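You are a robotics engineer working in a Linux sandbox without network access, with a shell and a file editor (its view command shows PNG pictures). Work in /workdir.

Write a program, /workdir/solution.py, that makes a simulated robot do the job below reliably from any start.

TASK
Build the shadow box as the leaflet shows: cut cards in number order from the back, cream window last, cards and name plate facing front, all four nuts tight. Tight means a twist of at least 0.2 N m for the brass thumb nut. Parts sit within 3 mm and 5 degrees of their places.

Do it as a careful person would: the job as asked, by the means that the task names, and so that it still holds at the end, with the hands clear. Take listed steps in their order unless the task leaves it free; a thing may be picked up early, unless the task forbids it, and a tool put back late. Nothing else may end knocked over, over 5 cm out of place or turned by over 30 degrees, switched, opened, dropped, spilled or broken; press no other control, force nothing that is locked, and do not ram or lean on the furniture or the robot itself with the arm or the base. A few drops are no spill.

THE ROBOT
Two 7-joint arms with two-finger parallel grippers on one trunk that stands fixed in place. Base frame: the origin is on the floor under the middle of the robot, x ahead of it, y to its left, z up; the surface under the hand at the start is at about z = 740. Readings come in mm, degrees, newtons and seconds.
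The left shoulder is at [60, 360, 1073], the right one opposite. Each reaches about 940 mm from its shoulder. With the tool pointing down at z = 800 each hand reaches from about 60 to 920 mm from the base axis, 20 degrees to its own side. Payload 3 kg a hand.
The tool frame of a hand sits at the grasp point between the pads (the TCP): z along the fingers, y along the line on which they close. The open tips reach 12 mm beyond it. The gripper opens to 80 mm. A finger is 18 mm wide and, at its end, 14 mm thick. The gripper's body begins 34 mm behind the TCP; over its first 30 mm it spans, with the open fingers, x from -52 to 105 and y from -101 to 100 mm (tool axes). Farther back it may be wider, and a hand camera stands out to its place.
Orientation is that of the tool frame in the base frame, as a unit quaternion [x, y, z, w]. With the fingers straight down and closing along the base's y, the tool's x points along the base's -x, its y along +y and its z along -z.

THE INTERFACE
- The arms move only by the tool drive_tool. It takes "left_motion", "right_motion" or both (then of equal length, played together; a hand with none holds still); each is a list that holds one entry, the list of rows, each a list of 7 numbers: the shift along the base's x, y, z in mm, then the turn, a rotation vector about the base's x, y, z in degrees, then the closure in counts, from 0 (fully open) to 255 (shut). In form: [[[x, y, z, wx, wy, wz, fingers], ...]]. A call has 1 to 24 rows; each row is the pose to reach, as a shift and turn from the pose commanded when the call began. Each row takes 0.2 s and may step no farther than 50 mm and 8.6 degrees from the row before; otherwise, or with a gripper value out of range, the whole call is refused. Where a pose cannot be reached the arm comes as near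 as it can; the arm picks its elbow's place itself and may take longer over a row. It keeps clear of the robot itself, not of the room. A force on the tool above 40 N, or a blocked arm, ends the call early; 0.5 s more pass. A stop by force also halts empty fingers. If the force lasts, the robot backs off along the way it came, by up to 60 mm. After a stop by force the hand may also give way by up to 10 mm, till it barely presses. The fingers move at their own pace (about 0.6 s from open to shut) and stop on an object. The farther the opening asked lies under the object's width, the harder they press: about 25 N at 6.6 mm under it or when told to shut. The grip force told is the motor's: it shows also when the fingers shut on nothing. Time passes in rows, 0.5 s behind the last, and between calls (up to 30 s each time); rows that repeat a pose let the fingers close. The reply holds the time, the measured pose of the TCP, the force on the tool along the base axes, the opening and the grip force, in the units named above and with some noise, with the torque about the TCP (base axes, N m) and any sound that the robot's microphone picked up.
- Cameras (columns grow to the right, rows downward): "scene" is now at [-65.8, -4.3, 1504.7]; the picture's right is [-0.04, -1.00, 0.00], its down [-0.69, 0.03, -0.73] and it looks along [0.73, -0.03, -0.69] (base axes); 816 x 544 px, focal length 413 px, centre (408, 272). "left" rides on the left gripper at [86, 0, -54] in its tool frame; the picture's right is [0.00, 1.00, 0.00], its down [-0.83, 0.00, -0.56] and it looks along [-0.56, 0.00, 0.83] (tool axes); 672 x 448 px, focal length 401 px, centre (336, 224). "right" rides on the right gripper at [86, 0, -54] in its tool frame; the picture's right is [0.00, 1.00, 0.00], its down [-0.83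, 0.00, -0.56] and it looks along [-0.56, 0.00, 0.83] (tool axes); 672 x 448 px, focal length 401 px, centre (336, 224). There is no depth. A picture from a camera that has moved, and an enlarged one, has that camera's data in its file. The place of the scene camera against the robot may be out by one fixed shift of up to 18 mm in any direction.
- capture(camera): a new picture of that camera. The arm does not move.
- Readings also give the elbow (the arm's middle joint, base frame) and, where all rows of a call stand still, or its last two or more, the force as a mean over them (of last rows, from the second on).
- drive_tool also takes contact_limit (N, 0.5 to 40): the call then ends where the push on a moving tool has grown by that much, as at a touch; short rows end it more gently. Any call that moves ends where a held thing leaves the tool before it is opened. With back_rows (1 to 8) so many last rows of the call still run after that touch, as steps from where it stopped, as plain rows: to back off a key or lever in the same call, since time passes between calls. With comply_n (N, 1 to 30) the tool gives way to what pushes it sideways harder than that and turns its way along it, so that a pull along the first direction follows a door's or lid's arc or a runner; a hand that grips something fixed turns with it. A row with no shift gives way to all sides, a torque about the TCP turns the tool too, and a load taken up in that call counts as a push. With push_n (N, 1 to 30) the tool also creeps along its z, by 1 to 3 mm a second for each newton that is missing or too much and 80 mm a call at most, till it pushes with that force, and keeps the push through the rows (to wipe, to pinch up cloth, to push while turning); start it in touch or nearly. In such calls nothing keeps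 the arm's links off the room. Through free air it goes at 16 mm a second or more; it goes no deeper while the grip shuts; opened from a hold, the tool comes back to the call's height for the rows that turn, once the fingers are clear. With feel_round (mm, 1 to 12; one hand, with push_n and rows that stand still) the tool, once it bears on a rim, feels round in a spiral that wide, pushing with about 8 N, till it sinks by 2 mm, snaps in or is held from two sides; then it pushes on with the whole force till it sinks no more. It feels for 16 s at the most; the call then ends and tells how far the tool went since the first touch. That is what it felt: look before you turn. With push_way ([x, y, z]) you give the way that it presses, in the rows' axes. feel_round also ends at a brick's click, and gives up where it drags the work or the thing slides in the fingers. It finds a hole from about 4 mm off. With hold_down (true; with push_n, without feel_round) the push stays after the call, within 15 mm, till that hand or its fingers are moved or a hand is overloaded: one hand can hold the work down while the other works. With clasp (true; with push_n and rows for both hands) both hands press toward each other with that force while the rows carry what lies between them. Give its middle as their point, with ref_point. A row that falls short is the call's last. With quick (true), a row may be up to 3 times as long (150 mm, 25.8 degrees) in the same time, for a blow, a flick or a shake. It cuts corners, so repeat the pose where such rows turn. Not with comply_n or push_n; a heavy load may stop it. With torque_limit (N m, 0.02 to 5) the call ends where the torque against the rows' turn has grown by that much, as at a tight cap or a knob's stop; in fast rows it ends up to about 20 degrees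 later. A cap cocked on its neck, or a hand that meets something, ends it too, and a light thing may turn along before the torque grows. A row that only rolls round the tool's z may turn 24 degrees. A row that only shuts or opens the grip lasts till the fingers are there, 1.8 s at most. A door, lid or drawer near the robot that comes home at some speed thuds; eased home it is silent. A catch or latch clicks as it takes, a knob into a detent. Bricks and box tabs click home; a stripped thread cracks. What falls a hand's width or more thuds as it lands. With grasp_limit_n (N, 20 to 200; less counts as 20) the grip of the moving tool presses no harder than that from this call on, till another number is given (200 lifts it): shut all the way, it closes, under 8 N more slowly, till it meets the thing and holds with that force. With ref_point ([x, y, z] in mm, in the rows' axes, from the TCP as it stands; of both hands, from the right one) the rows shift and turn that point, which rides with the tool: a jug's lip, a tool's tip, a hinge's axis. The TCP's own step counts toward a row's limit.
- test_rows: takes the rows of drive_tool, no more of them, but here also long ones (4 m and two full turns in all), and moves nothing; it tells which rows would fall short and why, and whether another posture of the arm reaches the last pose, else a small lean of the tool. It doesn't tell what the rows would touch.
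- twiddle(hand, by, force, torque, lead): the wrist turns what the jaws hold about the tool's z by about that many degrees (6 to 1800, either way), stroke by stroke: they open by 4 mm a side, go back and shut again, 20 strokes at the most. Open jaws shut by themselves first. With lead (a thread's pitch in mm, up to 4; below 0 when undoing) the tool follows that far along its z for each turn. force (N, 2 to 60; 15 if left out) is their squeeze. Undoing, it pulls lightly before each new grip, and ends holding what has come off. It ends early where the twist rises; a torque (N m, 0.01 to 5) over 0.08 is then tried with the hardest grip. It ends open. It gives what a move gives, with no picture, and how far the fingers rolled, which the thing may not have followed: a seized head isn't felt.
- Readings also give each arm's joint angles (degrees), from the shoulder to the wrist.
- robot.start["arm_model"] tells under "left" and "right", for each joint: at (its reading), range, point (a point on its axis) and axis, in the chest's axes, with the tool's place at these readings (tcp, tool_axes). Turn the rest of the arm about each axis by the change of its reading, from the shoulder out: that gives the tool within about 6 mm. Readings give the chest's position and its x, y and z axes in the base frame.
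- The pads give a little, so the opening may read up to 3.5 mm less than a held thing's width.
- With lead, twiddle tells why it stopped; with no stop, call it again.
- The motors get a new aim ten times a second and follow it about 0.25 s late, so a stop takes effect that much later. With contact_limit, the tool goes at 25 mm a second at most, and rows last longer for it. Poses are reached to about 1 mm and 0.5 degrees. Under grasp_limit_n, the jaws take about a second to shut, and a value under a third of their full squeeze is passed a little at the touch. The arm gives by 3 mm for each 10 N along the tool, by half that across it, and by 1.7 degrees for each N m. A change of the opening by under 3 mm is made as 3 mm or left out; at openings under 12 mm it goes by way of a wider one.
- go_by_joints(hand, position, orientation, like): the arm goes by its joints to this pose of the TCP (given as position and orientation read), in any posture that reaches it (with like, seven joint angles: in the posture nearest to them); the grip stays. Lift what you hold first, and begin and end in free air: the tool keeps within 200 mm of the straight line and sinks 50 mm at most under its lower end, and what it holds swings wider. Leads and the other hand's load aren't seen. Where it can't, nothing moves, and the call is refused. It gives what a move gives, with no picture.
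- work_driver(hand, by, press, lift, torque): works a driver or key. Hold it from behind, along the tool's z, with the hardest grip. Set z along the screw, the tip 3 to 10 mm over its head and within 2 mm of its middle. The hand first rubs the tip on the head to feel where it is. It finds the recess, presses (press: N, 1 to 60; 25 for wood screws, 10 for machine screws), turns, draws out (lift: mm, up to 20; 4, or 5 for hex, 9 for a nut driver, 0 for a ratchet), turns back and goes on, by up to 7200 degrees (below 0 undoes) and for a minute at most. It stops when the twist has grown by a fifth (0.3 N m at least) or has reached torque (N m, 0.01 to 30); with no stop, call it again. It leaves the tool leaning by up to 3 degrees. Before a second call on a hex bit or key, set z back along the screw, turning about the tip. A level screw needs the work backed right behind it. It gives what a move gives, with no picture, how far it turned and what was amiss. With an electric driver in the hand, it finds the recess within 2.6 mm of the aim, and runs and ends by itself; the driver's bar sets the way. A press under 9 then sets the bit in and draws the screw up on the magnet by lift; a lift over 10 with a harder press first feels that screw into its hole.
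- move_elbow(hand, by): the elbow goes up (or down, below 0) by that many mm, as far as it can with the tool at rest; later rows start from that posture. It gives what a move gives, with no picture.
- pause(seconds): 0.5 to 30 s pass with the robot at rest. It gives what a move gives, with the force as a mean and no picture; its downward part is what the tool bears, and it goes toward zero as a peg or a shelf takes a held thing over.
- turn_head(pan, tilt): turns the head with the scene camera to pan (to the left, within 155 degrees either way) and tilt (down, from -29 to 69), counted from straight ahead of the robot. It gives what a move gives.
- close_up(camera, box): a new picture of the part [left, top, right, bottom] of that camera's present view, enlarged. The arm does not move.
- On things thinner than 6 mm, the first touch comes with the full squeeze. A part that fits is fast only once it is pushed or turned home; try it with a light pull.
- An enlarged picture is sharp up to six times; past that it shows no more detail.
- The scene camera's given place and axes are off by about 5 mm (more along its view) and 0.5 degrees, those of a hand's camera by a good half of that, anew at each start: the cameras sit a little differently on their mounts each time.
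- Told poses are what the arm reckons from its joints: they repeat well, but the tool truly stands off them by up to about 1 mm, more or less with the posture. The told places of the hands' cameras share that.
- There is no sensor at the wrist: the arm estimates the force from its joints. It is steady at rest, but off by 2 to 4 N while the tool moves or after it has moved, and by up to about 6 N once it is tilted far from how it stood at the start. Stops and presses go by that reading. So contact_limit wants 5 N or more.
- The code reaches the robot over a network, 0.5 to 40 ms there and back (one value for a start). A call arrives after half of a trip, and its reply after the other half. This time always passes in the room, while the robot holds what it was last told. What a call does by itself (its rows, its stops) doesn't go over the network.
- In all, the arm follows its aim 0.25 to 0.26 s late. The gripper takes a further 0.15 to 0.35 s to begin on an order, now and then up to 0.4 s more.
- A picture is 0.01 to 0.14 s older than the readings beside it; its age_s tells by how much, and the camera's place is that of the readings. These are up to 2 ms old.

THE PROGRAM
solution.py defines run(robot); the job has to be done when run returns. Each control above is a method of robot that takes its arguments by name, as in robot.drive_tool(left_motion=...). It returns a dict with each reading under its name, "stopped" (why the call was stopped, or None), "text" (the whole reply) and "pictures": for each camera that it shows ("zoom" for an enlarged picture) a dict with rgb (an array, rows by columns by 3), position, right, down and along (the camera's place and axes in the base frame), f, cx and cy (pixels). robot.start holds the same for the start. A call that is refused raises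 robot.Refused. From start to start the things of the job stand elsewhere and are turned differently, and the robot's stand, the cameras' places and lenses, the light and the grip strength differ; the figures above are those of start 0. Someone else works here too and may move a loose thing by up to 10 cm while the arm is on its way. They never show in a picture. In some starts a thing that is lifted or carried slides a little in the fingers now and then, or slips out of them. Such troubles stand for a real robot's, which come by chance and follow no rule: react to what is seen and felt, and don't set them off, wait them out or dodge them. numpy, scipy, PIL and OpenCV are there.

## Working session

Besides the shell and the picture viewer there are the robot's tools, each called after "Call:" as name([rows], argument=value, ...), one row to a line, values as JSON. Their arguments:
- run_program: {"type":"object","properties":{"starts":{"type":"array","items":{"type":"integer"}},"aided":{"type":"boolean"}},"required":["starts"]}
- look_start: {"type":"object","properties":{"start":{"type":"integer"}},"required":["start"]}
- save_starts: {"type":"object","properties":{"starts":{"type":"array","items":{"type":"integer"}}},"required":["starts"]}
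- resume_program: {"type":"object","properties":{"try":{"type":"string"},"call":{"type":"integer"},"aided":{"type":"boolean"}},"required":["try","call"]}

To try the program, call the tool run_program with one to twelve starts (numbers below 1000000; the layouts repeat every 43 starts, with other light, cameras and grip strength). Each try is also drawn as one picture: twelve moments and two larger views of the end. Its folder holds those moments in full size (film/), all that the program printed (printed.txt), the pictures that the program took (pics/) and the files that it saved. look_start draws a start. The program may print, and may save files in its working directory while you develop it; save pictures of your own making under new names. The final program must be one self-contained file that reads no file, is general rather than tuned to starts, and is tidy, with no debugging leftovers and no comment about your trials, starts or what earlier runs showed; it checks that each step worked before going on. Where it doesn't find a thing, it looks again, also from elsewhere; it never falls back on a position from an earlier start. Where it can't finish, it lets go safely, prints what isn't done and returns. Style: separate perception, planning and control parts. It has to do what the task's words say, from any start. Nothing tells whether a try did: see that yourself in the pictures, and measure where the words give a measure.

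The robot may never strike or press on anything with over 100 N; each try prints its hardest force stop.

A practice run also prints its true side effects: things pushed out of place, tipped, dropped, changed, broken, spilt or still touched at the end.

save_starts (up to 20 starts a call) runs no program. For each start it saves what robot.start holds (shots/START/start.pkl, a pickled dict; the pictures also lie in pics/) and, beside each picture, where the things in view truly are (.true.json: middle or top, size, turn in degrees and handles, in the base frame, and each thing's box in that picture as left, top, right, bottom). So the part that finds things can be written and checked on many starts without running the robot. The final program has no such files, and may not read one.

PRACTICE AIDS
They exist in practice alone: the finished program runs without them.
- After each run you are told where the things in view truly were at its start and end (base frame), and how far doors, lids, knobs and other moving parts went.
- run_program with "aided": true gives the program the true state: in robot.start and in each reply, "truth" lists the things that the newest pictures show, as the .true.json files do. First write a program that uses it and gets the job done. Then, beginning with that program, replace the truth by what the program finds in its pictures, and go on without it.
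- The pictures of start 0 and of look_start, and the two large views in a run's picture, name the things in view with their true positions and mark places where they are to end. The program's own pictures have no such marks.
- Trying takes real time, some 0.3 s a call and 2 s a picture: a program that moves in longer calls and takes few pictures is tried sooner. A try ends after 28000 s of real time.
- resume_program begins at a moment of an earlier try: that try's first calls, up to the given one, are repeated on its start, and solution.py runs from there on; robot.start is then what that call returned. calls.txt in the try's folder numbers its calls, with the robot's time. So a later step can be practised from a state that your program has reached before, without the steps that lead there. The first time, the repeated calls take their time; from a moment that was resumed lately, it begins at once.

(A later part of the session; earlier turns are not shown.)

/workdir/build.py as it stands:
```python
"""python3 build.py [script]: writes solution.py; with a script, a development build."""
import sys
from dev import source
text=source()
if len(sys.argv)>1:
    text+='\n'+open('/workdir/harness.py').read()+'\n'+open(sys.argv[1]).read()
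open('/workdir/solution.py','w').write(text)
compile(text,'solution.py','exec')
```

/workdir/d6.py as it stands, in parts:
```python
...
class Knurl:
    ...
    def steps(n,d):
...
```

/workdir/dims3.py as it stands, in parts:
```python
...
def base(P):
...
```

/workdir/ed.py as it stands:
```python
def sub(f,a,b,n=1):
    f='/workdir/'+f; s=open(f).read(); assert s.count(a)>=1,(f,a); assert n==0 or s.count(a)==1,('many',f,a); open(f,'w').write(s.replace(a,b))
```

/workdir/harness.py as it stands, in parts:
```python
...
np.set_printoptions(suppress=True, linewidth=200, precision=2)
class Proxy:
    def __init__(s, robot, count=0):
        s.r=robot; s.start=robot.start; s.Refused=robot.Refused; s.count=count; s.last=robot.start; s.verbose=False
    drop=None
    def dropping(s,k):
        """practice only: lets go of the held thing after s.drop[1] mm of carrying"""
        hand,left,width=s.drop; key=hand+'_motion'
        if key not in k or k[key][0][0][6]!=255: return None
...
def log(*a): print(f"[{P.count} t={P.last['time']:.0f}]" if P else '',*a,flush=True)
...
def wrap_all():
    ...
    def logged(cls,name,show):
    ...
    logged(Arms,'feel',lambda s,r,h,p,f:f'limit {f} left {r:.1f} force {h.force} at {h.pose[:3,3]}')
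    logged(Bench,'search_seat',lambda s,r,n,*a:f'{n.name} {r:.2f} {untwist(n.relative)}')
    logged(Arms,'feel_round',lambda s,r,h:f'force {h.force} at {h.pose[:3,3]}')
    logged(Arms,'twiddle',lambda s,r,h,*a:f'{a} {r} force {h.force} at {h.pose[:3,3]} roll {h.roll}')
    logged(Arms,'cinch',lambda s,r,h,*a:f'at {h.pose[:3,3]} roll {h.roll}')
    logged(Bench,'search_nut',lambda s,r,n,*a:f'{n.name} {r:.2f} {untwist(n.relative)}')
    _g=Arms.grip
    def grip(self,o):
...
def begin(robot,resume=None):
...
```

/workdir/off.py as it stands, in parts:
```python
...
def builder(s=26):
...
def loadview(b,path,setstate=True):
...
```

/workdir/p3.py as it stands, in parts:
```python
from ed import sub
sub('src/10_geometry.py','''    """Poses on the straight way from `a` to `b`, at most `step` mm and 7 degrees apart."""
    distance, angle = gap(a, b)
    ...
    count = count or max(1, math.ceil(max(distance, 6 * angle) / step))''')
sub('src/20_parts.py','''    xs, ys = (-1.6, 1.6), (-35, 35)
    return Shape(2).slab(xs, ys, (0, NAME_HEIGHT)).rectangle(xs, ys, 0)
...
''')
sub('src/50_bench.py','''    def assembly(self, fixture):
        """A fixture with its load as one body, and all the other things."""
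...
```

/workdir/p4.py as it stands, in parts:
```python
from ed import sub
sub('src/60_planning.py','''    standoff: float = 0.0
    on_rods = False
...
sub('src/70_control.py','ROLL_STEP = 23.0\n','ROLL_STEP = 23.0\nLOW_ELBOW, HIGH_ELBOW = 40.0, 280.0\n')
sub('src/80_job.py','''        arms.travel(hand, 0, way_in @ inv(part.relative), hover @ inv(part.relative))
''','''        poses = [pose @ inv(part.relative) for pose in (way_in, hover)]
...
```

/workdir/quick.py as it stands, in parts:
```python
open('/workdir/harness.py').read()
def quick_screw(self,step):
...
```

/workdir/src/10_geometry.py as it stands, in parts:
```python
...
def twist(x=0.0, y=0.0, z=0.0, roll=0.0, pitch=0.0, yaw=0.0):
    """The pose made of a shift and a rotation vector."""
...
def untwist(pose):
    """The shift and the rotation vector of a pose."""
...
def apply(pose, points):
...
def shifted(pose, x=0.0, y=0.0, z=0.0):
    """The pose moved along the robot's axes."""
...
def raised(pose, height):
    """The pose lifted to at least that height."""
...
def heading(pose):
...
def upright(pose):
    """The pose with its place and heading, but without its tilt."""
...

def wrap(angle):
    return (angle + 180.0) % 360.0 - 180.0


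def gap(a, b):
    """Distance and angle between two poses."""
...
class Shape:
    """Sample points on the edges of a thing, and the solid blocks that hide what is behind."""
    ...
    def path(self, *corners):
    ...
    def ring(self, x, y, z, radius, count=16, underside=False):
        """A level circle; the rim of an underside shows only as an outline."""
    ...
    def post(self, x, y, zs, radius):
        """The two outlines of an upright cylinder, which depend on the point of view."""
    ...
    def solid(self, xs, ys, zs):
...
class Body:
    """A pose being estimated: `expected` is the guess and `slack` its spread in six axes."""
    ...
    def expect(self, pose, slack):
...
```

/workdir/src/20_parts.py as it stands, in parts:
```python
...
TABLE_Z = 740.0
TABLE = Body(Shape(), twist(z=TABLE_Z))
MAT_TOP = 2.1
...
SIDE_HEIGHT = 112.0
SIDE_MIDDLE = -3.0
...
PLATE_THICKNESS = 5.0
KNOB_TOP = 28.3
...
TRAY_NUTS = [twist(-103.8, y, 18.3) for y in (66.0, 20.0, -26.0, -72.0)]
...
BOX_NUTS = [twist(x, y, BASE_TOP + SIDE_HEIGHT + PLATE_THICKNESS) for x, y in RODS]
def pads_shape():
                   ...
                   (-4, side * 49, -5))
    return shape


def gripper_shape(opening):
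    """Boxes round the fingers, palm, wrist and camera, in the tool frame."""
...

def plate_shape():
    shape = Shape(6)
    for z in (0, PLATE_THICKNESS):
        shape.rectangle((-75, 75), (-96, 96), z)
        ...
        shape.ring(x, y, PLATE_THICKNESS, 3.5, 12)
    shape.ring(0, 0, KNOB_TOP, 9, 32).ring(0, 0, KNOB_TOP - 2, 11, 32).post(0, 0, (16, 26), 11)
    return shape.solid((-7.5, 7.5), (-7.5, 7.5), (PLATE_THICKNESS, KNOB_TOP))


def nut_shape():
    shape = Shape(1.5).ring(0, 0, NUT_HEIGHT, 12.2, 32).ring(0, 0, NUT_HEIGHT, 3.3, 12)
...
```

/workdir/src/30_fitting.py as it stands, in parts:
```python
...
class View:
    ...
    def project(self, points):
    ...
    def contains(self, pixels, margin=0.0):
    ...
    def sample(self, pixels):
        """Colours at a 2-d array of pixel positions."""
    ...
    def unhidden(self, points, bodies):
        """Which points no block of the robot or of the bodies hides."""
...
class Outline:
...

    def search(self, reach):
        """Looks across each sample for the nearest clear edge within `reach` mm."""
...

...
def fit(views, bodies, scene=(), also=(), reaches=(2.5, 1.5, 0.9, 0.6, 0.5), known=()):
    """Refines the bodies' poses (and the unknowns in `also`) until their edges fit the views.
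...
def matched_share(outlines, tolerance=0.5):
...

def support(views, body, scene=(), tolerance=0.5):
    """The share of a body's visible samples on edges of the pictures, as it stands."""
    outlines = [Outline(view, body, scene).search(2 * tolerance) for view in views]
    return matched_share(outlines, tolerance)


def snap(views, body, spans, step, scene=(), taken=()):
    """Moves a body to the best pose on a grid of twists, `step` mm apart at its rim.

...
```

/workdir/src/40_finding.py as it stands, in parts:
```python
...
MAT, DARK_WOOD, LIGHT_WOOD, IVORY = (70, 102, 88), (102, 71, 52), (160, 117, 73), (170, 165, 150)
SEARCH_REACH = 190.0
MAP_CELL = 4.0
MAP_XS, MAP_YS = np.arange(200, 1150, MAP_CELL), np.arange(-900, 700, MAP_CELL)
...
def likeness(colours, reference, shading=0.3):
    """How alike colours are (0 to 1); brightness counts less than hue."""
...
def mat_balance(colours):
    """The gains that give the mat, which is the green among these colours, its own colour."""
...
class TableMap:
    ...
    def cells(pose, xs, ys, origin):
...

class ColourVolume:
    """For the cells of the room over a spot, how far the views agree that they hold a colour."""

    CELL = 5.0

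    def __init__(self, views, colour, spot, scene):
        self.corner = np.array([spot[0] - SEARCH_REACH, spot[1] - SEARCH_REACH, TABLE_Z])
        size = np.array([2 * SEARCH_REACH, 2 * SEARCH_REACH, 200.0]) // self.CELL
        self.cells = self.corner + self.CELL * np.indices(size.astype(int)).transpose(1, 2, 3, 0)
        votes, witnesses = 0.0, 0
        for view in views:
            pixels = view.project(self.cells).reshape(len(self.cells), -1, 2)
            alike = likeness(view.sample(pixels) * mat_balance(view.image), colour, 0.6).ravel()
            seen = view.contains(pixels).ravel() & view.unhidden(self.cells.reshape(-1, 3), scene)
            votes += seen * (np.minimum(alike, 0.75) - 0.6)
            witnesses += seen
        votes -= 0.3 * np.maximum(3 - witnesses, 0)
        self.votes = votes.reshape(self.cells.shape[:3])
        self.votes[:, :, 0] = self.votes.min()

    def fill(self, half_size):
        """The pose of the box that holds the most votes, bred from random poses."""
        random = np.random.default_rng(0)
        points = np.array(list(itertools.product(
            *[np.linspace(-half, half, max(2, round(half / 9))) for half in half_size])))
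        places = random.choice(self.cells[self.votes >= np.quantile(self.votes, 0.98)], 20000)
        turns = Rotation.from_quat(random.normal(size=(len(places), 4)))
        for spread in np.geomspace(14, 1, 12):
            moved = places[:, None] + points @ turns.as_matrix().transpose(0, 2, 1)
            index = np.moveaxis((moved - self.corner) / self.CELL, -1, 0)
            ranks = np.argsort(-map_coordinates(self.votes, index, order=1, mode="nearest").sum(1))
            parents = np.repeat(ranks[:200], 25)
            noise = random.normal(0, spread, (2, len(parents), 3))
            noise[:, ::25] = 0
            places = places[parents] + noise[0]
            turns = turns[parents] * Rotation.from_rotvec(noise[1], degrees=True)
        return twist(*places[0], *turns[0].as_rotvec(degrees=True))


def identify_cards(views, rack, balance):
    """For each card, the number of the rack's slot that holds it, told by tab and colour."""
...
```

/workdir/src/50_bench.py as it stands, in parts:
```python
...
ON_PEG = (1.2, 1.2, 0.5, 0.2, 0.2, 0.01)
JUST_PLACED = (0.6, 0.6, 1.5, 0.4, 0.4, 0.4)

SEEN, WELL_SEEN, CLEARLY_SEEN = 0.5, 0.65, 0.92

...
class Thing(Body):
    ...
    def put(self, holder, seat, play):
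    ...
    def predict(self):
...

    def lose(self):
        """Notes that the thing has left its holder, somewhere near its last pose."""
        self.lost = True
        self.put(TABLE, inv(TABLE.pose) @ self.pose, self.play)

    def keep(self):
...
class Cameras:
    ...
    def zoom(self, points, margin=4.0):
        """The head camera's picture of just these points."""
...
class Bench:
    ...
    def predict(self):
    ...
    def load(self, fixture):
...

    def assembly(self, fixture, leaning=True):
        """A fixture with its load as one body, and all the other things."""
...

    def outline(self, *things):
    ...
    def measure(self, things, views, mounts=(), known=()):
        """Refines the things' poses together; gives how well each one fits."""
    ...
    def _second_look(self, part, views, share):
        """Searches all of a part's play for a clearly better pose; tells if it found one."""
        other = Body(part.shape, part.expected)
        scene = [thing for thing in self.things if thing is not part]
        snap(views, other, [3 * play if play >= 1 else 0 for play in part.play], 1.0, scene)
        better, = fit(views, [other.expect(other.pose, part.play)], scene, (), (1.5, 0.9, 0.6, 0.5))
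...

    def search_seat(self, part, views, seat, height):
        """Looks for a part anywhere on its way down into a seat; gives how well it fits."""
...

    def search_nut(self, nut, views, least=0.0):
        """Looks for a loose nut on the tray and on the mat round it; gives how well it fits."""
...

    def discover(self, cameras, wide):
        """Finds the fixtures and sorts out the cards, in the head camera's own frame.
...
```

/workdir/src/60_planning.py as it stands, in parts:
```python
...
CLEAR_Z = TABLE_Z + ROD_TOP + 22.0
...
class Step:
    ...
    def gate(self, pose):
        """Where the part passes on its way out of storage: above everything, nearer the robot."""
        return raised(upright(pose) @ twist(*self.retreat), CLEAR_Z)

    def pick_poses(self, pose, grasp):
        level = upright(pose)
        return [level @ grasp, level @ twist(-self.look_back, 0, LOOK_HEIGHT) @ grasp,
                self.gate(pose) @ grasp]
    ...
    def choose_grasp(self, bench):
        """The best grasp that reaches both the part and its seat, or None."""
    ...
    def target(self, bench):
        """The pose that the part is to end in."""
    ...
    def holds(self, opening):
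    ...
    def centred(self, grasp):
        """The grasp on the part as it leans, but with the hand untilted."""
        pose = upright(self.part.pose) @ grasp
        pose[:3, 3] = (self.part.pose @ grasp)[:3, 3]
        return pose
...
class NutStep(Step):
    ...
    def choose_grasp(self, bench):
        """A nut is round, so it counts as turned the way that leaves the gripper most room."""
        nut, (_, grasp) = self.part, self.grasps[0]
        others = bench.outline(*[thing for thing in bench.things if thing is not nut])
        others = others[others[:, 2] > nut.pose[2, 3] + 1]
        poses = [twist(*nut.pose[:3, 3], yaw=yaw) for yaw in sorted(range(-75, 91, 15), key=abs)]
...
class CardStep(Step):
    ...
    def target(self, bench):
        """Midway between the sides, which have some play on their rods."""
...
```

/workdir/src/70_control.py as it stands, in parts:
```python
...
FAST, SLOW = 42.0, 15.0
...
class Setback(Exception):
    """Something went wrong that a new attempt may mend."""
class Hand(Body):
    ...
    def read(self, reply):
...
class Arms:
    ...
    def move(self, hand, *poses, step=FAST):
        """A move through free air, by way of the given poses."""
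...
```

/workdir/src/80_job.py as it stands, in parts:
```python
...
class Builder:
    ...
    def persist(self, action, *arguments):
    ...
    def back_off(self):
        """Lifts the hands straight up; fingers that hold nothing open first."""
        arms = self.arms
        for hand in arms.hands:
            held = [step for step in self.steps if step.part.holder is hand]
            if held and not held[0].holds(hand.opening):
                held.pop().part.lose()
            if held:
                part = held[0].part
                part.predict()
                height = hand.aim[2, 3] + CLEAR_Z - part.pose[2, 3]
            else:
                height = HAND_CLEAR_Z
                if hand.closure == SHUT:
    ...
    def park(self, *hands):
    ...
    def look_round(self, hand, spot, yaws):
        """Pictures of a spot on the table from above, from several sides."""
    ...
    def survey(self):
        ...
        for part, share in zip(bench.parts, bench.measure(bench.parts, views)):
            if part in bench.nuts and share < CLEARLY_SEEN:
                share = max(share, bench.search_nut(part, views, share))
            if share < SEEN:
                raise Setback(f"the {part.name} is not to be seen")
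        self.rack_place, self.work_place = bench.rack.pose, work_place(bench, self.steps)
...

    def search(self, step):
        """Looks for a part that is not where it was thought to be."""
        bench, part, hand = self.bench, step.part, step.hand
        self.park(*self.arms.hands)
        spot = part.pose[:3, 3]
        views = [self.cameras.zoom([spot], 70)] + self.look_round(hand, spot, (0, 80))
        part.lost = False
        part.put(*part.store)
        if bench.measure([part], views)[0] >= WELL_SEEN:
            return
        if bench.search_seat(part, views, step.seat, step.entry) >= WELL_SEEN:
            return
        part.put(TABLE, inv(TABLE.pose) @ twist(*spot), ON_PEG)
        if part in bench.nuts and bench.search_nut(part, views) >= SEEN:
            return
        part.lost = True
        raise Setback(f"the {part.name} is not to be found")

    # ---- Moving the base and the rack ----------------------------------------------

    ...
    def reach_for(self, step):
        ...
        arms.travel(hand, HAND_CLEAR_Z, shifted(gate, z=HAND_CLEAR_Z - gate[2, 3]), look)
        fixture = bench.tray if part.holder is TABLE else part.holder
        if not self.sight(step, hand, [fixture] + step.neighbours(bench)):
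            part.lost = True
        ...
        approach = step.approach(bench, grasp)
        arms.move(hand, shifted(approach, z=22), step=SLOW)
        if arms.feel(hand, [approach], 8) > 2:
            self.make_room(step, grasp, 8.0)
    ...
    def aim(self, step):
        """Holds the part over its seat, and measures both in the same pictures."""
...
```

```bash
cd /workdir && python3 - <<'E'
from ed import sub
import re
# parts
sub('src/20_parts.py','''def plate_shape():
    shape = Shape(6)
    for z in''','''def knob_shape():
    shape = Shape(6).ring(0, 0, KNOB_TOP, 9, 32).ring(0, 0, KNOB_TOP - 2, 11, 32)
    shape.post(0, 0, (16, 26), 11)
    return shape.solid((-7.5, 7.5), (-7.5, 7.5), (PLATE_THICKNESS, KNOB_TOP))


def plate_shape():
    shape = knob_shape()
    for z in''')
sub('src/20_parts.py','''    shape.ring(0, 0, KNOB_TOP, 9, 32).ring(0, 0, KNOB_TOP - 2, 11, 32).post(0, 0, (16, 26), 11)
    return shape.solid((-7.5, 7.5), (-7.5, 7.5), (PLATE_THICKNESS, KNOB_TOP))


def nut_shape''','''    return shape


def nut_shape''')
# finding
s=open('src/40_finding.py').read()
a=s.index('class ColourVolume'); b=s.index('def identify_cards')
s=s[:a]+'''class ColourVolume:
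    """For the cells of the room over a spot, how far the views agree that they hold a colour."""

    CELL, REACH = 5.0, 190.0

    def __init__(self, views, colour, spot, scene):
        self.corner = np.array([spot[0] - self.REACH, spot[1] - self.REACH, TABLE_Z])
        size = np.array([2 * self.REACH, 2 * self.REACH, 200.0]) // self.CELL
        self.cells = self.corner + self.CELL * np.indices(size.astype(int)).transpose(1, 2, 3, 0)
        votes, witnesses = 0.0, 0
        for view in views:
            pixels = view.project(self.cells).reshape(len(self.cells), -1, 2)
            alike = likeness(view.sample(pixels) * mat_balance(view.image), colour, 0.6).ravel()
            seen = view.contains(pixels).ravel() & view.unhidden(self.cells.reshape(-1, 3), scene)
            votes += seen * (np.minimum(alike, 0.75) - 0.6)
            witnesses += seen
        votes -= 0.3 * np.maximum(3 - witnesses, 0)
        self.votes = votes.reshape(self.cells.shape[:3])
        self.votes[:, :, 0] = self.votes.min()

    def find_wall(self, half_size):
        """The middle of a standing slab with many votes in it and few before its two faces.

        The pose is bred from random ones.
        """
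        random = np.random.default_rng(0)
        inside = np.array(list(itertools.product(
            *[np.linspace(-half, half, max(2, round(half / 9))) for half in half_size])))
        points = np.vstack([inside * (0.95, 0.6, 0.9), inside * (0.95, 2.2, 0.9)])
        weights = np.repeat([1.0, -0.5], len(inside))
        places = random.choice(self.cells[self.votes >= np.quantile(self.votes, 0.97)], 20000)
        angles = random.uniform(-1, 1, places.shape) * (180, 15, 15)
        turns = Rotation.from_euler("zyx", angles, degrees=True)
        for spread in np.geomspace(10, 1, 10):
            moved = places[:, None] + points @ turns.as_matrix().transpose(0, 2, 1)
            index = np.moveaxis((moved - self.corner) / self.CELL, -1, 0)
            scores = map_coordinates(self.votes, index, order=1, mode="nearest") @ weights
            parents = np.repeat(np.argsort(-scores)[:200], 25)
            noise = random.normal(0, spread, (2, len(parents), 3))
            noise[:, ::25] = 0
            places = places[parents] + noise[0]
            turns = turns[parents] * Rotation.from_rotvec(noise[1], degrees=True)
        return twist(*places[0], *turns[0].as_rotvec(degrees=True))


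'''+s[b:]
s=s.replace('SEARCH_REACH = 190.0\n','')
open('src/40_finding.py','w').write(s)
# bench
s=open('src/50_bench.py').read()
a=s.index('    def search_seat'); b=s.index('    def discover')
s=s[:a]+'''    def search(self, part, views, spot, seat, entry):
        """Looks for a part where it was kept, on its way into its seat, and loose round a spot.

        Gives how well it fits in the best of these places.
        """
        part.put(*part.store)
        best, = self.measure([part], views)
        body = Body(part.shape, self.base.pose @ seat @ twist(z=entry / 2))
        snap(views, body, (1, 1, entry / 2, 0, 0, 0), 1.0, self.others(part))
        best = self._adopt(part, views, body, self.base, best)
        return self.search_loose(part, views, spot, best)

    def search_loose(self, part, views, spot, best):
        """Looks round a spot for a place where the part fits better than `best`; gives its fit."""
        if best < CLEARLY_SEEN:
            for body in self._guesses(part, views, spot):
                if all(gap(body.pose, other.pose)[0] > 15 for other in self.parts
                       if other is not part):
                    best = self._adopt(part, views, body, TABLE, best)
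        return best

    def _guesses(self, part, views, spot):
        """Rough poses for a side that still stands, a plate with its knob up, or a nut."""
        others = self.others(part)
        taken = [nut.pose[:3, 3] for nut in self.nuts if nut is not part]
        if part in self.sides:
            middle = ColourVolume(views, IVORY, spot, others).find_wall((75, 12, SIDE_HEIGHT / 2))
            for yaw in (0, 180):
                body = Body(part.shape, middle @ twist(yaw=yaw) @ twist(0, -SIDE_MIDDLE, -62))
                snap(views, body, (6, 6, 12, 3.5, 3.5, 3.5), 3.0, others)
                yield body
        elif part is self.top_plate:
            knob = Body(knob_shape(), twist(*spot[:2], TABLE_Z + 20))
            snap(views, knob, (110, 110, 18, 0, 0, 0), 2.0, (), taken)
            body = Body(part.shape, knob.pose)
            snap(views, body, (3, 3, 3, 8, 8, 30), 3.0, others)
            yield body
        elif part in self.nuts:
            for level in (TRAY_NUTS[0][2, 3], MAT_TOP, BOX_NUTS[0][2, 3]):
                body = Body(part.shape, twist(*spot[:2], TABLE_Z + level))
                snap(views, body, (150, 150, 0, 0, 0, 0), 1.5, (), taken)
                yield body

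    def _adopt(self, part, views, body, holder, best):
        """Refines a rough pose, and puts the part there if it fits clearly better than `best`."""
        share, = fit(views, [body.expect(body.pose, ROUGHLY)], self.others(part))
        if share < max(WELL_SEEN, best + 0.04):
            return best
        part.put(holder, inv(holder.pose) @ body.pose, JUST_PLACED)
        return share

'''+s[b:]
open('src/50_bench.py','w').write(s)
sub('src/50_bench.py','''JUST_PLACED = (0.6, 0.6, 1.5, 0.4, 0.4, 0.4)
''','''JUST_PLACED = (0.6, 0.6, 1.5, 0.4, 0.4, 0.4)
ROUGHLY = (1.5, 1.5, 1.5, 2.0, 2.0, 1.5)
''')
sub('src/50_bench.py','''    def assembly(self''','''    def others(self, part):
        return [thing for thing in self.things if thing is not part]

    def assembly(self''')
sub('src/50_bench.py','''        other = Body(part.shape, part.expected)
        scene = [thing for thing in self.things if thing is not part]
''','''        other, scene = Body(part.shape, part.expected), self.others(part)
''')
sub('src/50_bench.py','''        """Notes that the thing has left its holder, somewhere near its last pose."""
        self.lost = True
''','''        """Notes that the thing has left its holder, somewhere near its last pose."""
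        self.lost = True
''')
# planning
sub('src/60_planning.py','''        return raised(upright(pose) @ twist(*self.retreat), CLEAR_Z)

    def pick_poses(self, pose, grasp):
        level = upright(pose)
''','''        holder, seat, _ = self.part.store
        strayed = gap(pose, holder.pose @ seat)[0] > 50
        return raised(upright(pose) @ twist(*(0, 0) if strayed else self.retreat), CLEAR_Z)

    def stance(self, pose):
        """How the fingers take the part: with its tilt if it lies loose, and otherwise upright."""
        return pose if self.part.holder is TABLE else upright(pose)

    def pick_poses(self, pose, grasp):
        level = self.stance(pose)
''')
sub('src/60_planning.py','''        """The grasp on the part as it leans, but with the hand untilted."""
        pose = upright(self.part.pose) @ grasp
''','''        """The grasp on the part as it leans, but with the hand turned for its stance."""
        pose = self.stance(self.part.pose) @ grasp
''')
sub('src/60_planning.py','''        others = bench.outline(*[thing for thing in bench.things if thing is not nut])
''','''        others = bench.outline(*bench.others(nut))
''')
# job
s=open('src/80_job.py').read()
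a=s.index('    def search(self'); b=s.index('    # ---- Moving the base and the rack')
s=s[:a]+'''    def search(self, step):
        """Looks for a lost part where it was last, where it was kept and at its seat."""
        bench, part = self.bench, step.part
        self.park(*self.arms.hands)
        last, (holder, seat, _) = part.pose, part.store
        tried = []
        for pose in (last, holder.pose @ seat, step.target(bench)):
            spot = np.r_[pose[:2, 3], TABLE_Z + 50]
            if all(norm(spot - other) > 80 for other in tried):
                tried.append(spot)
                views = [self.cameras.zoom([spot], 80)]
                views += self.look_round(step.hand, spot, (-50, 20, 90))
                part.lost = bench.search(part, views, spot, step.seat, step.entry) < WELL_SEEN
                if not part.lost:
                    return
        part.lose(last)
        raise Setback(f"the {part.name} is nowhere that the fingers could take it from")

'''+s[b:]
open('src/80_job.py','w').write(s)
sub('src/50_bench.py','''    def lose(self):
        """Notes that the thing has left its holder, somewhere near its last pose."""
        self.lost = True
        self.put(TABLE, inv(TABLE.pose) @ self.pose, self.play)
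''','''    def lose(self, near):
        """Notes that the thing has left its holder, somewhere near that pose."""
        self.lost = True
        self.put(TABLE, inv(TABLE.pose) @ near, self.play)
''')
sub('src/80_job.py','''        arms = self.arms
        for hand in arms.hands:
            held = [step for step in self.steps if step.part.holder is hand]
            if held and not held[0].holds(hand.opening):
                held.pop().part.lose()
            if held:
                part = held[0].part
                part.predict()
                height = hand.aim[2, 3] + CLEAR_Z - part.pose[2, 3]
            else:
''','''        arms = self.arms
        self.bench.predict()
        for hand in arms.hands:
            step = next((step for step in self.steps if step.part.holder is hand), None)
            if step and step.holds(hand.opening):
                height = hand.aim[2, 3] + CLEAR_Z - step.part.pose[2, 3]
            else:
                if step:
                    step.part.lose(step.part.pose)
''')
sub('src/80_job.py','''            if part in bench.nuts and share < CLEARLY_SEEN:
                share = max(share, bench.search_nut(part, views, share))
            if share < SEEN:
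''','''            if part in bench.nuts or share < SEEN:
                share = bench.search_loose(part, views, part.pose[:3, 3], share)
            if share < SEEN:
''')
sub('src/80_job.py','''        fixture = bench.tray if part.holder is TABLE else part.holder
''','''        fixture = part.holder
        if fixture is TABLE:
            fixture = min(bench.fixtures, key=lambda near: gap(near.pose, part.pose)[0])
''')
sub('src/80_job.py','''        arms.move(hand, shifted(approach, z=22), step=SLOW)
''','''        arms.move(hand, shifted(approach, *22 * step.stance(part.pose)[:3, 2]), step=SLOW)
''')
# unused helpers go to the harness
s=open('src/30_fitting.py').read()
a=s.index('def support('); b=s.index('def snap(')
sup=s[a:b]; open('src/30_fitting.py','w').write(s[:a]+s[b:])
sub('src/10_geometry.py','''def wrap(angle):
    return (angle + 180.0) % 360.0 - 180.0


''','')
sub('harness.py','class Proxy:',sup+'class Proxy:')
sub('harness.py','''    logged(Bench,'search_seat',lambda s,r,n,*a:f'{n.name} {r:.2f} {untwist(n.relative)}')
''','''    logged(Bench,'_adopt',lambda s,r,n,v,body,h,best:f'{n.name} {getattr(h,"name","table")} {untwist(body.pose)} support {support(v,body,s.others(n)):.2f} best {best:.2f} -> {r:.2f}')
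''')
sub('harness.py','''    logged(Bench,'search_nut',lambda s,r,n,*a:f'{n.name} {r:.2f} {untwist(n.relative)}')
''','')
E
grep -n "tolerance" src/30_fitting.py; grep -n "search_nut\|search_seat\|\.lose(" src/* *.py | grep -v solution | head; cat quick.py full.py
```

```text
134:    def matched(self, tolerance=0.5):
135:        """Which samples have an edge of the picture within `tolerance` mm."""
138:        return self.found & (np.abs(self.linearise()[0]) < max(0.9, tolerance * self.scale))
181:def matched_share(outlines, tolerance=0.5):
182:    matched = np.concatenate([outline.matched(tolerance) for outline in outlines])
src/80_job.py:54:                    step.part.lose(step.part.pose)
src/80_job.py:149:        part.lose(last)
p1.py:105:sub('harness.py','''    logged(Bench,'search_nut',''','''    logged(Arms,'try_nut',lambda s,r,h,*a:f'{r[0]:.3f} {r[1]} at {h.pose[:3,3]} roll {h.roll}')
p1.py:107:    logged(Bench,'search_nut',''')
t_b.py:2:t=time.time(); print(B.search_nut(B.nuts[0],head+hand,0.36),time.time()-t,untwist(B.nuts[0].relative),B.nuts[0].holder is B.tray)
t_b.py:3:print(B.search_nut(B.nuts[1],head+hand,0.9),untwist(B.nuts[1].relative))
open('/workdir/harness.py').read()
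def quick_screw(self,step):
    self.arms.twiddle(step.hand,150,step.opening); step.tolerance=7.0
    step.part.predict(); step.seat=shifted(step.seat,z=5.3)
Builder.screw_down=quick_screw
def run(robot):
    b=begin(robot)
    try: b.build(); log('BUILT')
    except Setback as s:
        log('GAVE UP',s); P.capture(camera='scene')
        try: b.give_up()
        except Exception: traceback.print_exc(file=sys.stdout)
    except Exception: traceback.print_exc(file=sys.stdout)
QUICK=False
def run(robot):
    b=begin(robot)
    try: b.build(); log('BUILT')
    except Setback as s:
        log('GAVE UP',s); P.capture(camera='scene')
        try: b.give_up()
        except Exception: traceback.print_exc(file=sys.stdout)
    except Exception: traceback.print_exc(file=sys.stdout)
```

```bash
cd /workdir && grep -h "search_nut" runs/*/printed.txt | head -20; grep -l "search_nut" runs/*/printed.txt; for f in runs/0{3,4}*/printed.txt; do awk '/calibrate/{c=1} c&&/nut [1-4]/{printf "%s ",$3; n++} n==4{exit}' $f; echo -n "| "; done; echo; cat t_a.py | head -20; cat t_b.py
```

```text
[28 t=51] search_nut nut 2 0.89 [-104.1    19.79   18.27    0.02    0.16    0.  ]
[28 t=51] search_nut nut 4 0.90 [-103.94  -72.29   18.33    0.03    0.1     0.  ]
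[28 t=50] search_nut nut 1 0.92 [-103.99   65.91   18.29    0.03    0.08   -0.  ]
[28 t=50] search_nut nut 2 0.92 [-103.99   19.93   18.3    -0.04    0.11   -0.  ]
[28 t=50] search_nut nut 3 0.90 [-103.93  -26.09   18.3    -0.04    0.08   -0.  ]
[28 t=51] search_nut nut 1 0.83 [-104.1    65.9    18.22    0.04    0.22    0.  ]
[28 t=51] search_nut nut 2 0.82 [-104.07   19.91   18.3    -0.01    0.12    0.  ]
[28 t=51] search_nut nut 3 0.81 [-104.05  -26.11   18.36    0.      0.09    0.  ]
[28 t=51] search_nut nut 4 0.74 [-103.81  -72.16   18.29   -0.      0.05    0.  ]
[28 t=50] search_nut nut 1 0.90 [-104.14   66.13   18.31    0.04    0.15   -0.  ]
[28 t=50] search_nut nut 2 0.89 [-104.15   20.18   18.3     0.01    0.11   -0.  ]
[28 t=50] search_nut nut 3 0.86 [-104.13  -25.85   18.29    0.02    0.09   -0.  ]
[28 t=50] search_nut nut 4 0.87 [-123.16  -78.74   18.32    0.05    0.18    0.05]
[28 t=51] search_nut nut 1 0.83 [-110.92   92.94   18.66    0.08    0.13   -0.13]
[28 t=51] search_nut nut 2 0.84 [-103.79   19.87   18.47   -0.02    0.07   -0.  ]
[28 t=51] search_nut nut 3 0.87 [-103.77  -26.14   18.45   -0.02    0.1    -0.  ]
[28 t=51] search_nut nut 4 0.87 [-103.76  -72.17   18.38    0.07    0.17   -0.  ]
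[28 t=51] search_nut nut 1 0.90 [-104.25   65.81   18.48   -0.      0.1     0.  ]
[28 t=51] search_nut nut 2 0.88 [-104.18   19.79   18.47    0.      0.08   -0.  ]
[28 t=51] search_nut nut 3 0.90 [-104.11  -26.18   18.45   -0.01    0.08   -0.  ]
runs/030_start18/printed.txt
runs/030_start4/printed.txt
runs/034_start18/printed.txt
runs/034_start24/printed.txt
runs/037_start1/printed.txt
runs/037_start21/printed.txt
runs/037_start33/printed.txt
runs/041_start4/printed.txt
runs/041_start53/printed.txt
runs/042_start46/printed.txt
runs/042_start58/printed.txt
runs/042_start63/printed.txt
runs/042_start68/printed.txt
runs/042_start74/printed.txt
runs/042_start81/printed.txt
runs/045_start0/printed.txt
runs/045_start15/printed.txt
runs/045_start20/printed.txt
runs/045_start25/printed.txt
runs/045_start27/printed.txt
runs/045_start36/printed.txt
runs/045_start5/printed.txt
runs/045_start9/printed.txt
0.93 0.89 0.93 0.9 | 0.92 0.92 0.9 0.93 | | | | 0.83 0.82 0.81 0.73 | 0.9 0.89 0.85 0.26 | | | 0.27 0.84 0.87 0.87 | 0.9 0.88 0.9 0.91 | 0.78 0.86 0.88 0.9 | 0.89 0.91 0.87 0.89 | | | | 0.9 0.91 0.87 0.93 | 0.9 0.93 0.89 0.9 | 0.86 0.85 0.85 0.86 | 0.92 0.89 0.87 0.89 | 0.31 0.89 0.87 0.91 | 0.9 0.9 0.91 0.9 | 0.9 0.88 0.91 0.91 | 0.35 0.87 0.88 0.9 | | | | | | | | | | 0.9 0.86 0.9 0.92 | 0.91 0.87 0.87 0.9 | 0.36 0.88 0.9 0.93 | 0.88 0.89 0.86 0.88 | 0.88 0.89 0.85 0.85 | 0.92 0.88 0.86 0.88 | 0.91 0.9 0.9 0.93 | 0.89 0.88 0.87 0.94 | | | 
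from off import *
import glob
from mont import mont
b=builder(26); B=b.bench
fs=sorted(glob.glob('runs/010_start26/v/*.pkl'))
head=[loadview(b,f,False) for f in fs[1:4]]
hand=[loadview(b,f) for f in fs[4:12]]
for c in B.cards: c.put(B.rack,min(RACK_SLOTS,key=lambda s:gap(s,c.seat)[0]),LEANING)
for n,s in zip(B.nuts,TRAY_NUTS): n.put(B.tray,s,ON_PEG)
B.name_plate.put(B.tray,TRAY_NAME,LEANING)
pads=b.cameras.sight_pads(b.arms.left,hand[:4])+b.cameras.sight_pads(b.arms.right,hand[4:])
print(B.calibrate(head,hand,pads))
print(np.array(B.measure(B.parts,head+hand)))
mont([draw(v,B.things,k=1.3) for v in hand[4:8]],2)
for top in (26,28,30,32):
  for y1 in (-111,-113,-115,-117):
    for x0,x1 in ((-129,33),):
        s=Shape(2).line((x0,y1,top),(x1,y1,top)); s2=Shape(2).line((x0,y1,18),(x1,y1,18)); 
        print(top,y1,[round(support(head+hand,Body(q,B.tray.pose),[B.sides[1]],0.3),2) for q in (s,s2)])
exec(open('t_a.py').read().split('mont([')[0])
t=time.time(); print(B.search_nut(B.nuts[0],head+hand,0.36),time.time()-t,untwist(B.nuts[0].relative),B.nuts[0].holder is B.tray)
print(B.search_nut(B.nuts[1],head+hand,0.9),untwist(B.nuts[1].relative))
print(untwist(work_place(B,b.steps)))
B.place(B.base,work_place(B,b.steps))
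for s in b.steps[:15]: s.part.put(B.base,s.seat,SEATED)
for s in b.steps[15:]: print(s.choose_grasp(B) is not None,untwist(s.part.pose))
```

```bash
cd /workdir && python3 - <<'E'
from ed import sub
sub('src/80_job.py','''            if part in bench.nuts or share < SEEN:
''','''            if share < WELL_SEEN:
''')
sub('src/50_bench.py','''        best = self._adopt(part, views, body, self.base, best)
        return self.search_loose(part, views, spot, best)
''','''        body.expect(body.pose, ROUGHLY)
        best = self._adopt(part, views, body, self.base, JUST_PLACED, best)
        return best if best >= CLEARLY_SEEN else self.search_loose(part, views, spot, best)
''')
sub('src/50_bench.py','''        if best < CLEARLY_SEEN:
            for body in self._guesses(part, views, spot):
                if all(gap(body.pose, other.pose)[0] > 15 for other in self.parts
                       if other is not part):
                    best = self._adopt(part, views, body, TABLE, best)
        return best
''','''        for body in self._guesses(part, views, spot):
            if all(gap(body.pose, other.pose)[0] > 15 for other in self.parts if other is not part):
                best = self._adopt(part, views, body, TABLE, part.store[2], best)
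        return best
''')
sub('src/50_bench.py','''3.5, 3.5, 3.5), 3.0, others)
                yield body
''','''3.5, 3.5, 3.5), 3.0, others)
                yield body.expect(body.pose, ROUGHLY)
''')
sub('src/50_bench.py','''8, 8, 30), 3.0, others)
            yield body
''','''8, 8, 30), 3.0, others)
            yield body.expect(body.pose, ROUGHLY)
''')
sub('src/50_bench.py','''1.5, (), taken)
                yield body
''','''1.5, (), taken)
                yield body.expect(body.pose, ON_PEG)
''')
sub('src/50_bench.py','''    def _adopt(self, part, views, body, holder, best):''','''    def _adopt(self, part, views, body, holder, play, best):''')
sub('src/50_bench.py','''        share, = fit(views, [body.expect(body.pose, ROUGHLY)], self.others(part))
''','''        share, = fit(views, [body], self.others(part))
''')
sub('src/50_bench.py','''inv(holder.pose) @ body.pose, JUST_PLACED)
        return share

    def discover''','''inv(holder.pose) @ body.pose, play)
        return share

    def discover''')
sub('harness.py','lambda s,r,n,v,body,h,best:','lambda s,r,n,v,body,h,play,best:')
sub('src/30_fitting.py','''    def matched(self, tolerance=0.5):
        """Which samples have an edge of the picture within `tolerance` mm."""''','''    def matched(self):
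        """Which samples have an edge of the picture within half a millimetre."""''')
sub('src/30_fitting.py','max(0.9, tolerance * self.scale)','max(0.9, 0.5 * self.scale)')
sub('src/30_fitting.py','''def matched_share(outlines, tolerance=0.5):
    matched = np.concatenate([outline.matched(tolerance) for''','''def matched_share(outlines):
    matched = np.concatenate([outline.matched() for''')
sub('harness.py','return matched_share(outlines, tolerance)','return matched_share(outlines)')
E
cat > t_h5.py <<'E'
from off import *
import glob,time,sys
np.set_printoptions(precision=1,suppress=True)
for s in eval(sys.argv[1]):
  for i in (0,1,13,14):
    b=builder(s); d=f'runs/045_start{s}'
    if not os.path.exists(f'{d}/drop{i}.pkl'): continue
    D=pickle.load(open(f'{d}/drop{i}.pkl','rb'))
    views=[loadview(b,f'{d}/v/{t}.pkl') for t in D['views']]; st=b.steps[i]; part=st.part
    if i<2: t=min([t for t in D['truth'] if 'side' in t['name'] and (t['centre'][1]>b.bench.base.pose[1,3])==(i==0)],key=lambda t:0); mid=(0,-3,56)
    else: t=[t for t in D['truth'] if ('top' if i==14 else 'name') in t['name']][0]; mid=(0,0,14.2 if i==14 else 11)
    t0=time.time(); r=b.bench.search(part,views,np.array(t['centre'])+(40,-30,0),st.seat,st.entry)
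    print(s,i,t['centre'],t['yaw'],t['tilt'],'->',round(r,2),getattr(part.holder,'name','table'),apply(part.pose,mid)-t['centre'],'tilt',round(np.degrees(np.arccos(part.pose[2,2]))),'head',round(heading(part.pose)),'grasp',st.choose_grasp(b.bench) is not None,f'{time.time()-t0:.0f}s',flush=True)
E
export OMP_NUM_THREADS=1; (python3 t_h5.py 0,5,9,15 > /tmp/1.txt 2>&1 & python3 t_h5.py 20,25,27,36 > /tmp/2.txt 2>&1; wait); cat /tmp/1.txt /tmp/2.txt
```

```text
0 0 [695.0, 98.0, 765.0] -90.0 104 -> 0.68 table [-0.8  0.5  0.5] tilt 76 head -1 grasp True 12s
0 1 [572.0, -296.0, 813.0] -96.0 14 -> 0.28 tray [143.1 -72.9   1. ] tilt 0 head -180 grasp True 11s
5 0 [748.0, 122.0, 816.0] 90.0 6 -> 0.77 table [ 0.5 -0.3  1.3] tilt 6 head 0 grasp True 12s
/workdir/t_h5.py:13: RuntimeWarning: invalid value encountered in arccos
  print(s,i,t['centre'],t['yaw'],t['tilt'],'->',round(r,2),getattr(part.holder,'name','table'),apply(part.pose,mid)-t['centre'],'tilt',round(np.degrees(np.arccos(part.pose[2,2]))),'head',round(heading(part.pose)),'grasp',st.choose_grasp(b.bench) is not None,f'{time.time()-t0:.0f}s',flush=True)
Traceback (most recent call last):
  File "/workdir/t_h5.py", line 13, in <module>
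    print(s,i,t['centre'],t['yaw'],t['tilt'],'->',round(r,2),getattr(part.holder,'name','table'),apply(part.pose,mid)-t['centre'],'tilt',round(np.degrees(np.arccos(part.pose[2,2]))),'head',round(heading(part.pose)),'grasp',st.choose_grasp(b.bench) is not None,f'{time.time()-t0:.0f}s',flush=True)
                                                                                                                                         ~~~~~^^^^^^^^^^^^^^^^^^^^^^^^^^^^^^^^^^^^^^^
ValueError: cannot convert float NaN to integer
20 0 [607.0, -30.0, 796.0] 66.0 0 -> 0.85 table [-0.1  1.2  0.2] tilt 0 head -24 grasp True 13s
20 1 [440.0, -304.0, 796.0] -78.0 0 -> 0.3 tray [ 275.4 -215.    18. ] tilt 0 head -180 grasp True 7s
20 14 [692.0, -342.0, 787.0] -92.0 2 -> 0.29 tray [ 71.6 -45.8  -2.8] tilt 0 head 0 grasp True 11s
25 0 [656.0, -28.0, 815.0] 90.0 6 -> 0.77 table [ 0.4 -0.6 -0.1] tilt 6 head 0 grasp True 12s
25 1 [589.0, -614.0, 770.0] 90.0 110 -> 0.71 table [-0.6  0.3  1.4] tilt 69 head 0 grasp True 11s
25 13 [441.0, -549.0, 751.0] -90.0 0 -> 0.57 tray [120.  110.9  18.3] tilt 3 head 0 grasp True 0s
27 0 [645.0, 73.0, 816.0] 90.0 6 -> 0.76 table [ 0.3 -0.5 -0.2] tilt 6 head 0 grasp True 13s
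27 1 [375.0, -239.0, 815.0] -86.0 90 -> 0.27 tray [ 289.7 -229.6   -1. ] tilt 0 head 180 grasp True 8s
27 14 [634.0, -279.0, 789.0] -89.0 4 -> 0.66 table [-0.2  0.6  0.5] tilt 4 head 1 grasp True 12s
36 0 [537.0, 108.0, 776.0] 0.0 91 -> 0.3 rack [179.   13.5  32. ] tilt 0 head 0 grasp True 13s
36 1 [698.0, -419.0, 820.0] -90.0 4 -> 0.76 table [ 0.7  0.5 -0.7] tilt 4 head -180 grasp True 13s
36 13 [386.0, -173.0, 741.0] -103.0 90 -> 0.65 tray [ 224.7 -114.8   28.3] tilt 3 head 0 grasp True 0s
```

```bash
cd /workdir && python3 - <<'E'
from ed import sub
sub('src/50_bench.py','''        best, = self.measure([part], views)
''','''        best = self.measure([part] + self.fixtures, views)[0]
''')
sub('src/50_bench.py','ROUGHLY = (1.5, 1.5, 1.5, 2.0, 2.0, 1.5)','ROUGHLY = (3.0, 3.0, 3.0, 2.0, 2.0, 2.0)')
sub('t_h5.py','np.arccos(part.pose[2,2])','np.arccos(min(1,part.pose[2,2]))')
E
export OMP_NUM_THREADS=1; (python3 t_h5.py 0,5,9,15 > /tmp/1.txt 2>&1 & python3 t_h5.py 20,25,27,36 > /tmp/2.txt 2>&1; wait); cat /tmp/1.txt /tmp/2.txt
```

```text
0 0 [695.0, 98.0, 765.0] -90.0 104 -> 0.26 rack [19.3 72.7 43. ] tilt 0 head 0 grasp True 14s
0 1 [572.0, -296.0, 813.0] -96.0 14 -> 0.99 table [ 0.1 -0.3  0.5] tilt 14 head 174 grasp True 13s
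5 0 [748.0, 122.0, 816.0] 90.0 6 -> 0.93 table [ 0.7 -0.2 -0.2] tilt 6 head 0 grasp True 14s
5 1 [527.0, -347.0, 815.0] -90.0 90 -> 0.3 tray [238.8 -71.5  -1. ] tilt 0 head -180 grasp True 12s
5 14 [558.0, -34.0, 824.0] -82.0 31 -> 0.26 tray [ 255.7 -253.2  -39.8] tilt 0 head 0 grasp True 7s
9 0 [541.0, 32.0, 770.0] 0.0 86 -> 0.23 rack [174.1 -10.   38. ] tilt 0 head 0 grasp True 12s
9 1 [688.0, -515.0, 820.0] -91.0 5 -> 0.99 table [ 0.   0.1 -0. ] tilt 5 head 179 grasp True 13s
9 14 [628.0, -275.0, 786.0] -90.0 6 -> 0.95 table [ 0.4 -0.1  0.5] tilt 6 head 0 grasp True 13s
15 0 [685.0, 88.0, 820.0] 90.0 19 -> 0.94 table [-0.1  1.2  0.3] tilt 19 head -1 grasp True 14s
15 1 [703.0, -469.0, 819.0] -89.0 4 -> 0.98 table [0.7 0.1 0.6] tilt 4 head -179 grasp True 13s
15 14 [751.0, -338.0, 788.0] -90.0 3 -> 0.82 table [ 1.1 -0.1 -0.2] tilt 3 head 0 grasp True 12s
20 0 [607.0, -30.0, 796.0] 66.0 0 -> 0.96 table [-0.  1. -0.] tilt 0 head -24 grasp True 14s
20 1 [440.0, -304.0, 796.0] -78.0 0 -> 0.31 tray [ 275.2 -214.9   18. ] tilt 0 head -180 grasp True 8s
20 14 [692.0, -342.0, 787.0] -92.0 2 -> 0.89 table [0.9 0.4 0.2] tilt 2 head -2 grasp True 13s
25 0 [656.0, -28.0, 815.0] 90.0 6 -> 0.98 table [ 0.2 -0.3  0.6] tilt 6 head 0 grasp True 14s
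25 1 [589.0, -614.0, 770.0] 90.0 110 -> 0.8 table [-0.3 -0.7  0.8] tilt 70 head 0 grasp True 13s
25 13 [441.0, -549.0, 751.0] -90.0 0 -> 0.54 tray [120.1 110.9  18.5] tilt 3 head 0 grasp True 1s
27 0 [645.0, 73.0, 816.0] 90.0 6 -> 0.98 table [ 0.3 -0.4  0.1] tilt 6 head 0 grasp True 14s
27 1 [375.0, -239.0, 815.0] -86.0 90 -> 0.2 tray [ 290.1 -229.9   -1. ] tilt 0 head 180 grasp True 8s
27 14 [634.0, -279.0, 789.0] -89.0 4 -> 0.84 table [-0.4  0.3  0.6] tilt 4 head 1 grasp True 13s
36 0 [537.0, 108.0, 776.0] 0.0 91 -> 0.28 rack [178.7  13.3  32. ] tilt 0 head 0 grasp True 12s
36 1 [698.0, -419.0, 820.0] -90.0 4 -> 0.98 table [ 0.3  0.2 -0.1] tilt 4 head -180 grasp True 13s
36 13 [386.0, -173.0, 741.0] -103.0 90 -> 0.61 tray [ 225.1 -115.6   28.3] tilt 4 head 0 grasp True 1s
```

```bash
cd /workdir && python3 - <<'E'
from ed import sub
sub('src/50_bench.py','''            if all(gap(body.pose, other.pose)[0] > 15 for other in self.parts if other is not part):
                best''','''            apart = min(gap(body.pose, other.pose)[0] for other in self.parts if other is not part)
            if apart > 15 and gap(body.pose, upright(body.pose))[1] < 30:
                best''')
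E
cat > e6.py <<'E'
def run(robot):
    b=begin(robot,'042_start74/mark_bring_base.pkl')
    try:
        for i in (0,1): b.persist(b.install,b.steps[i])
        log('SIDES IN')
    except Setback as s: log('GAVE UP',s)
    except Exception: traceback.print_exc(file=sys.stdout)
E
python3 build.py e6.py && python3 lint.py | head -1
```

```text
undefined: set()
```

Call:
resume_program(try="042_start74", call=41)

```text
start 74: the program ran to its end; ended at 250 s after 94 calls; force stops 0; side effects: none; picture: runs/047_start74/film.png
truly, at the start (base frame, mm): shadow box base middle [757.0, -200.0, 814.0], turned -92.0 degrees; grooved side middle [765.0, -28.0, 808.0], turned 90.0 degrees; grooved side middle [765.0, -569.0, 814.0], turned -90.0 degrees; blue cut card middle [837.0, 87.0, 807.0], turned -90.0 degrees; yellow cut card middle [672.0, 87.0, 807.0], turned -90.0 degrees; purple cut card middle [767.0, 87.0, 807.0], turned -90.0 degrees; teal cut card middle [885.0, 87.0, 807.0], turned -90.0 degrees; beige cut card middle [720.0, 87.0, 807.0], turned -90.0 degrees; brown cut card middle [814.0, 87.0, 807.0], turned -90.0 degrees; red cut card middle [649.0, 87.0, 807.0], turned -90.0 degrees; white cut card middle [743.0, 87.0, 807.0], turned -90.0 degrees; pink cut card middle [861.0, 87.0, 807.0], turned -90.0 degrees; green cut card middle [696.0, 87.0, 808.0], turned -90.0 degrees; cream window card middle [790.0, 87.0, 808.0], turned -90.0 degrees; clear top plate middle [813.0, -438.0, 784.0], turned -90.0 degrees; brass name plate middle [660.0, -438.0, 769.0], turned -90.0 degrees
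truly, at the end (base frame, mm): shadow box base middle [466.0, -190.0, 814.0], turned -90.0 degrees; grooved side middle [474.0, -106.0, 818.0], turned 90.0 degrees; grooved side middle [474.0, -274.0, 818.0], turned -90.0 degrees; blue cut card middle [837.0, 87.0, 807.0], turned -90.0 degrees; yellow cut card middle [672.0, 87.0, 807.0], turned -90.0 degrees; purple cut card middle [767.0, 87.0, 807.0], turned -90.0 degrees; teal cut card middle [885.0, 87.0, 807.0], turned -90.0 degrees; beige cut card middle [720.0, 87.0, 807.0], turned -90.0 degrees; brown cut card middle [814.0, 87.0, 807.0], turned -90.0 degrees; red cut card middle [649.0, 87.0, 807.0], turned -90.0 degrees; white cut card middle [743.0, 87.0, 807.0], turned -90.0 degrees; pink cut card middle [861.0, 87.0, 807.0], turned -90.0 degrees; green cut card middle [696.0, 87.0, 808.0], turned -90.0 degrees; cream window card middle [790.0, 87.0, 808.0], turned -90.0 degrees; clear top plate middle [813.0, -438.0, 784.0], turned -90.0 degrees; brass name plate middle [660.0, -438.0, 769.0], turned -90.0 degrees
.06 -0.53 -0.11  0.22 -0.01]
       rack 0.98 [0.19 0.24 0.   0.   0.   0.03]
[95 t=198] feel limit 8 left 0.8 force [0.8 0.7 1.5] at [715.  -28.5 870.8]
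[98 t=201] grip [(23.9, 22.6)]
[103 t=206] track base () ['0102_scene', '0103_left'] 0.95 [ 473.14 -190.51    0.05] moved [-0.6   0.05  0.06] 0.1s
[103 t=206] measure ['0102_scene', '0103_left'] sway [ 0.01 -0.46 -0.06] [-0.02 -0.53  0.32]
       left side 0.99 [-0.4   0.11 -0.83  0.04  0.19  0.05]
       base 0.95 [-0.02 -0.04  0.    0.    0.   -0.04]
[105 t=209] feel limit 7 left -0.5 force [-0.4  1.4 -2.1] at [ 473.6 -106.4  988.3]
[107 t=215] feel limit 10.0 left -0.1 force [-1.  -0.1 -1.2] at [ 473.4 -105.8  866.7]
[112 t=218] track base () ['0111_scene', '0112_left'] 0.96 [ 473.18 -189.67   -0.17] moved [ 0.06  0.89 -0.17] 0.1s
[112 t=218] measure ['0111_scene', '0112_left'] sway [-0.1  -0.44 -0.11] [-0.01 -0.52  0.3 ]
       left side 0.98 [ 0.04 -0.09  0.08  0.02  0.08  0.04]
       base 0.94 [ 0.27 -0.58  0.    0.    0.    0.09]
[112 t=218] MARK install0
[112 t=218] ===== install1 right side
[116 t=225] track tray () ['0115_scene', '0116_right'] 0.92 [ 813.24 -437.57    0.08] moved [0.02 0.18 0.  ] 0.2s
[116 t=225] measure ['0115_scene', '0116_right'] sway [-0.15 -0.32 -0.21] [-0.1   0.02 -0.02]
       right side 0.98 [ 0.04 -0.01 -0.05 -0.04 -0.08 -0.01]
       tray 0.94 [-0.19  0.04  0.    0.    0.    0.03]
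[118 t=228] feel limit 8 left -0.2 force [ 2.9  1.  -1.7] at [ 765.1 -568.6  862.1]
[121 t=232] grip [(23.9, 22.0)]
[126 t=238] track base () ['0125_scene', '0126_right'] 0.96 [ 473.69 -190.27   -0.03] moved [ 0.24 -0.02  0.04] 0.3s
[126 t=238] measure ['0125_scene', '0126_right'] sway [ 0.1  -0.24 -0.01] [ 0.08 -0.59  0.45]
       right side 0.99 [ 0.16  0.02 -0.4   0.02  0.04  0.01]
       base 0.93 [-0.11  0.16  0.    0.    0.   -0.04]
       left side 0.99 [ 0.23  0.12  0.02  0.08 -0.18 -0.05]
[128 t=241] feel limit 7 left -0.2 force [ 2.1 -0.9 -3.7] at [ 474.1 -274.4  988.2]
[130 t=247] feel limit 10.0 left -0.1 force [ 1.8  0.5 -2.2] at [ 474.3 -274.8  866.3]
[135 t=250] track base () ['0134_scene', '0135_right'] 0.98 [ 473.32 -190.41   -0.04] moved [-0.26 -0.3   0.03] 0.1s
[135 t=250] measure ['0134_scene', '0135_right'] sway [-0.05 -0.24 -0.37] [ 0.01 -0.18  0.4 ]
       right side 0.99 [ 0.14 -0.06 -0.   -0.01 -0.03  0.05]
       base 0.98 [ 0.15 -0.12  0.    0.    0.    0.06]
       left side 0.99 [-0.08 -0.19 -0.   -0.11  0.07  0.  ]
[135 t=250] MARK install1
[135 t=250] SIDES IN
```

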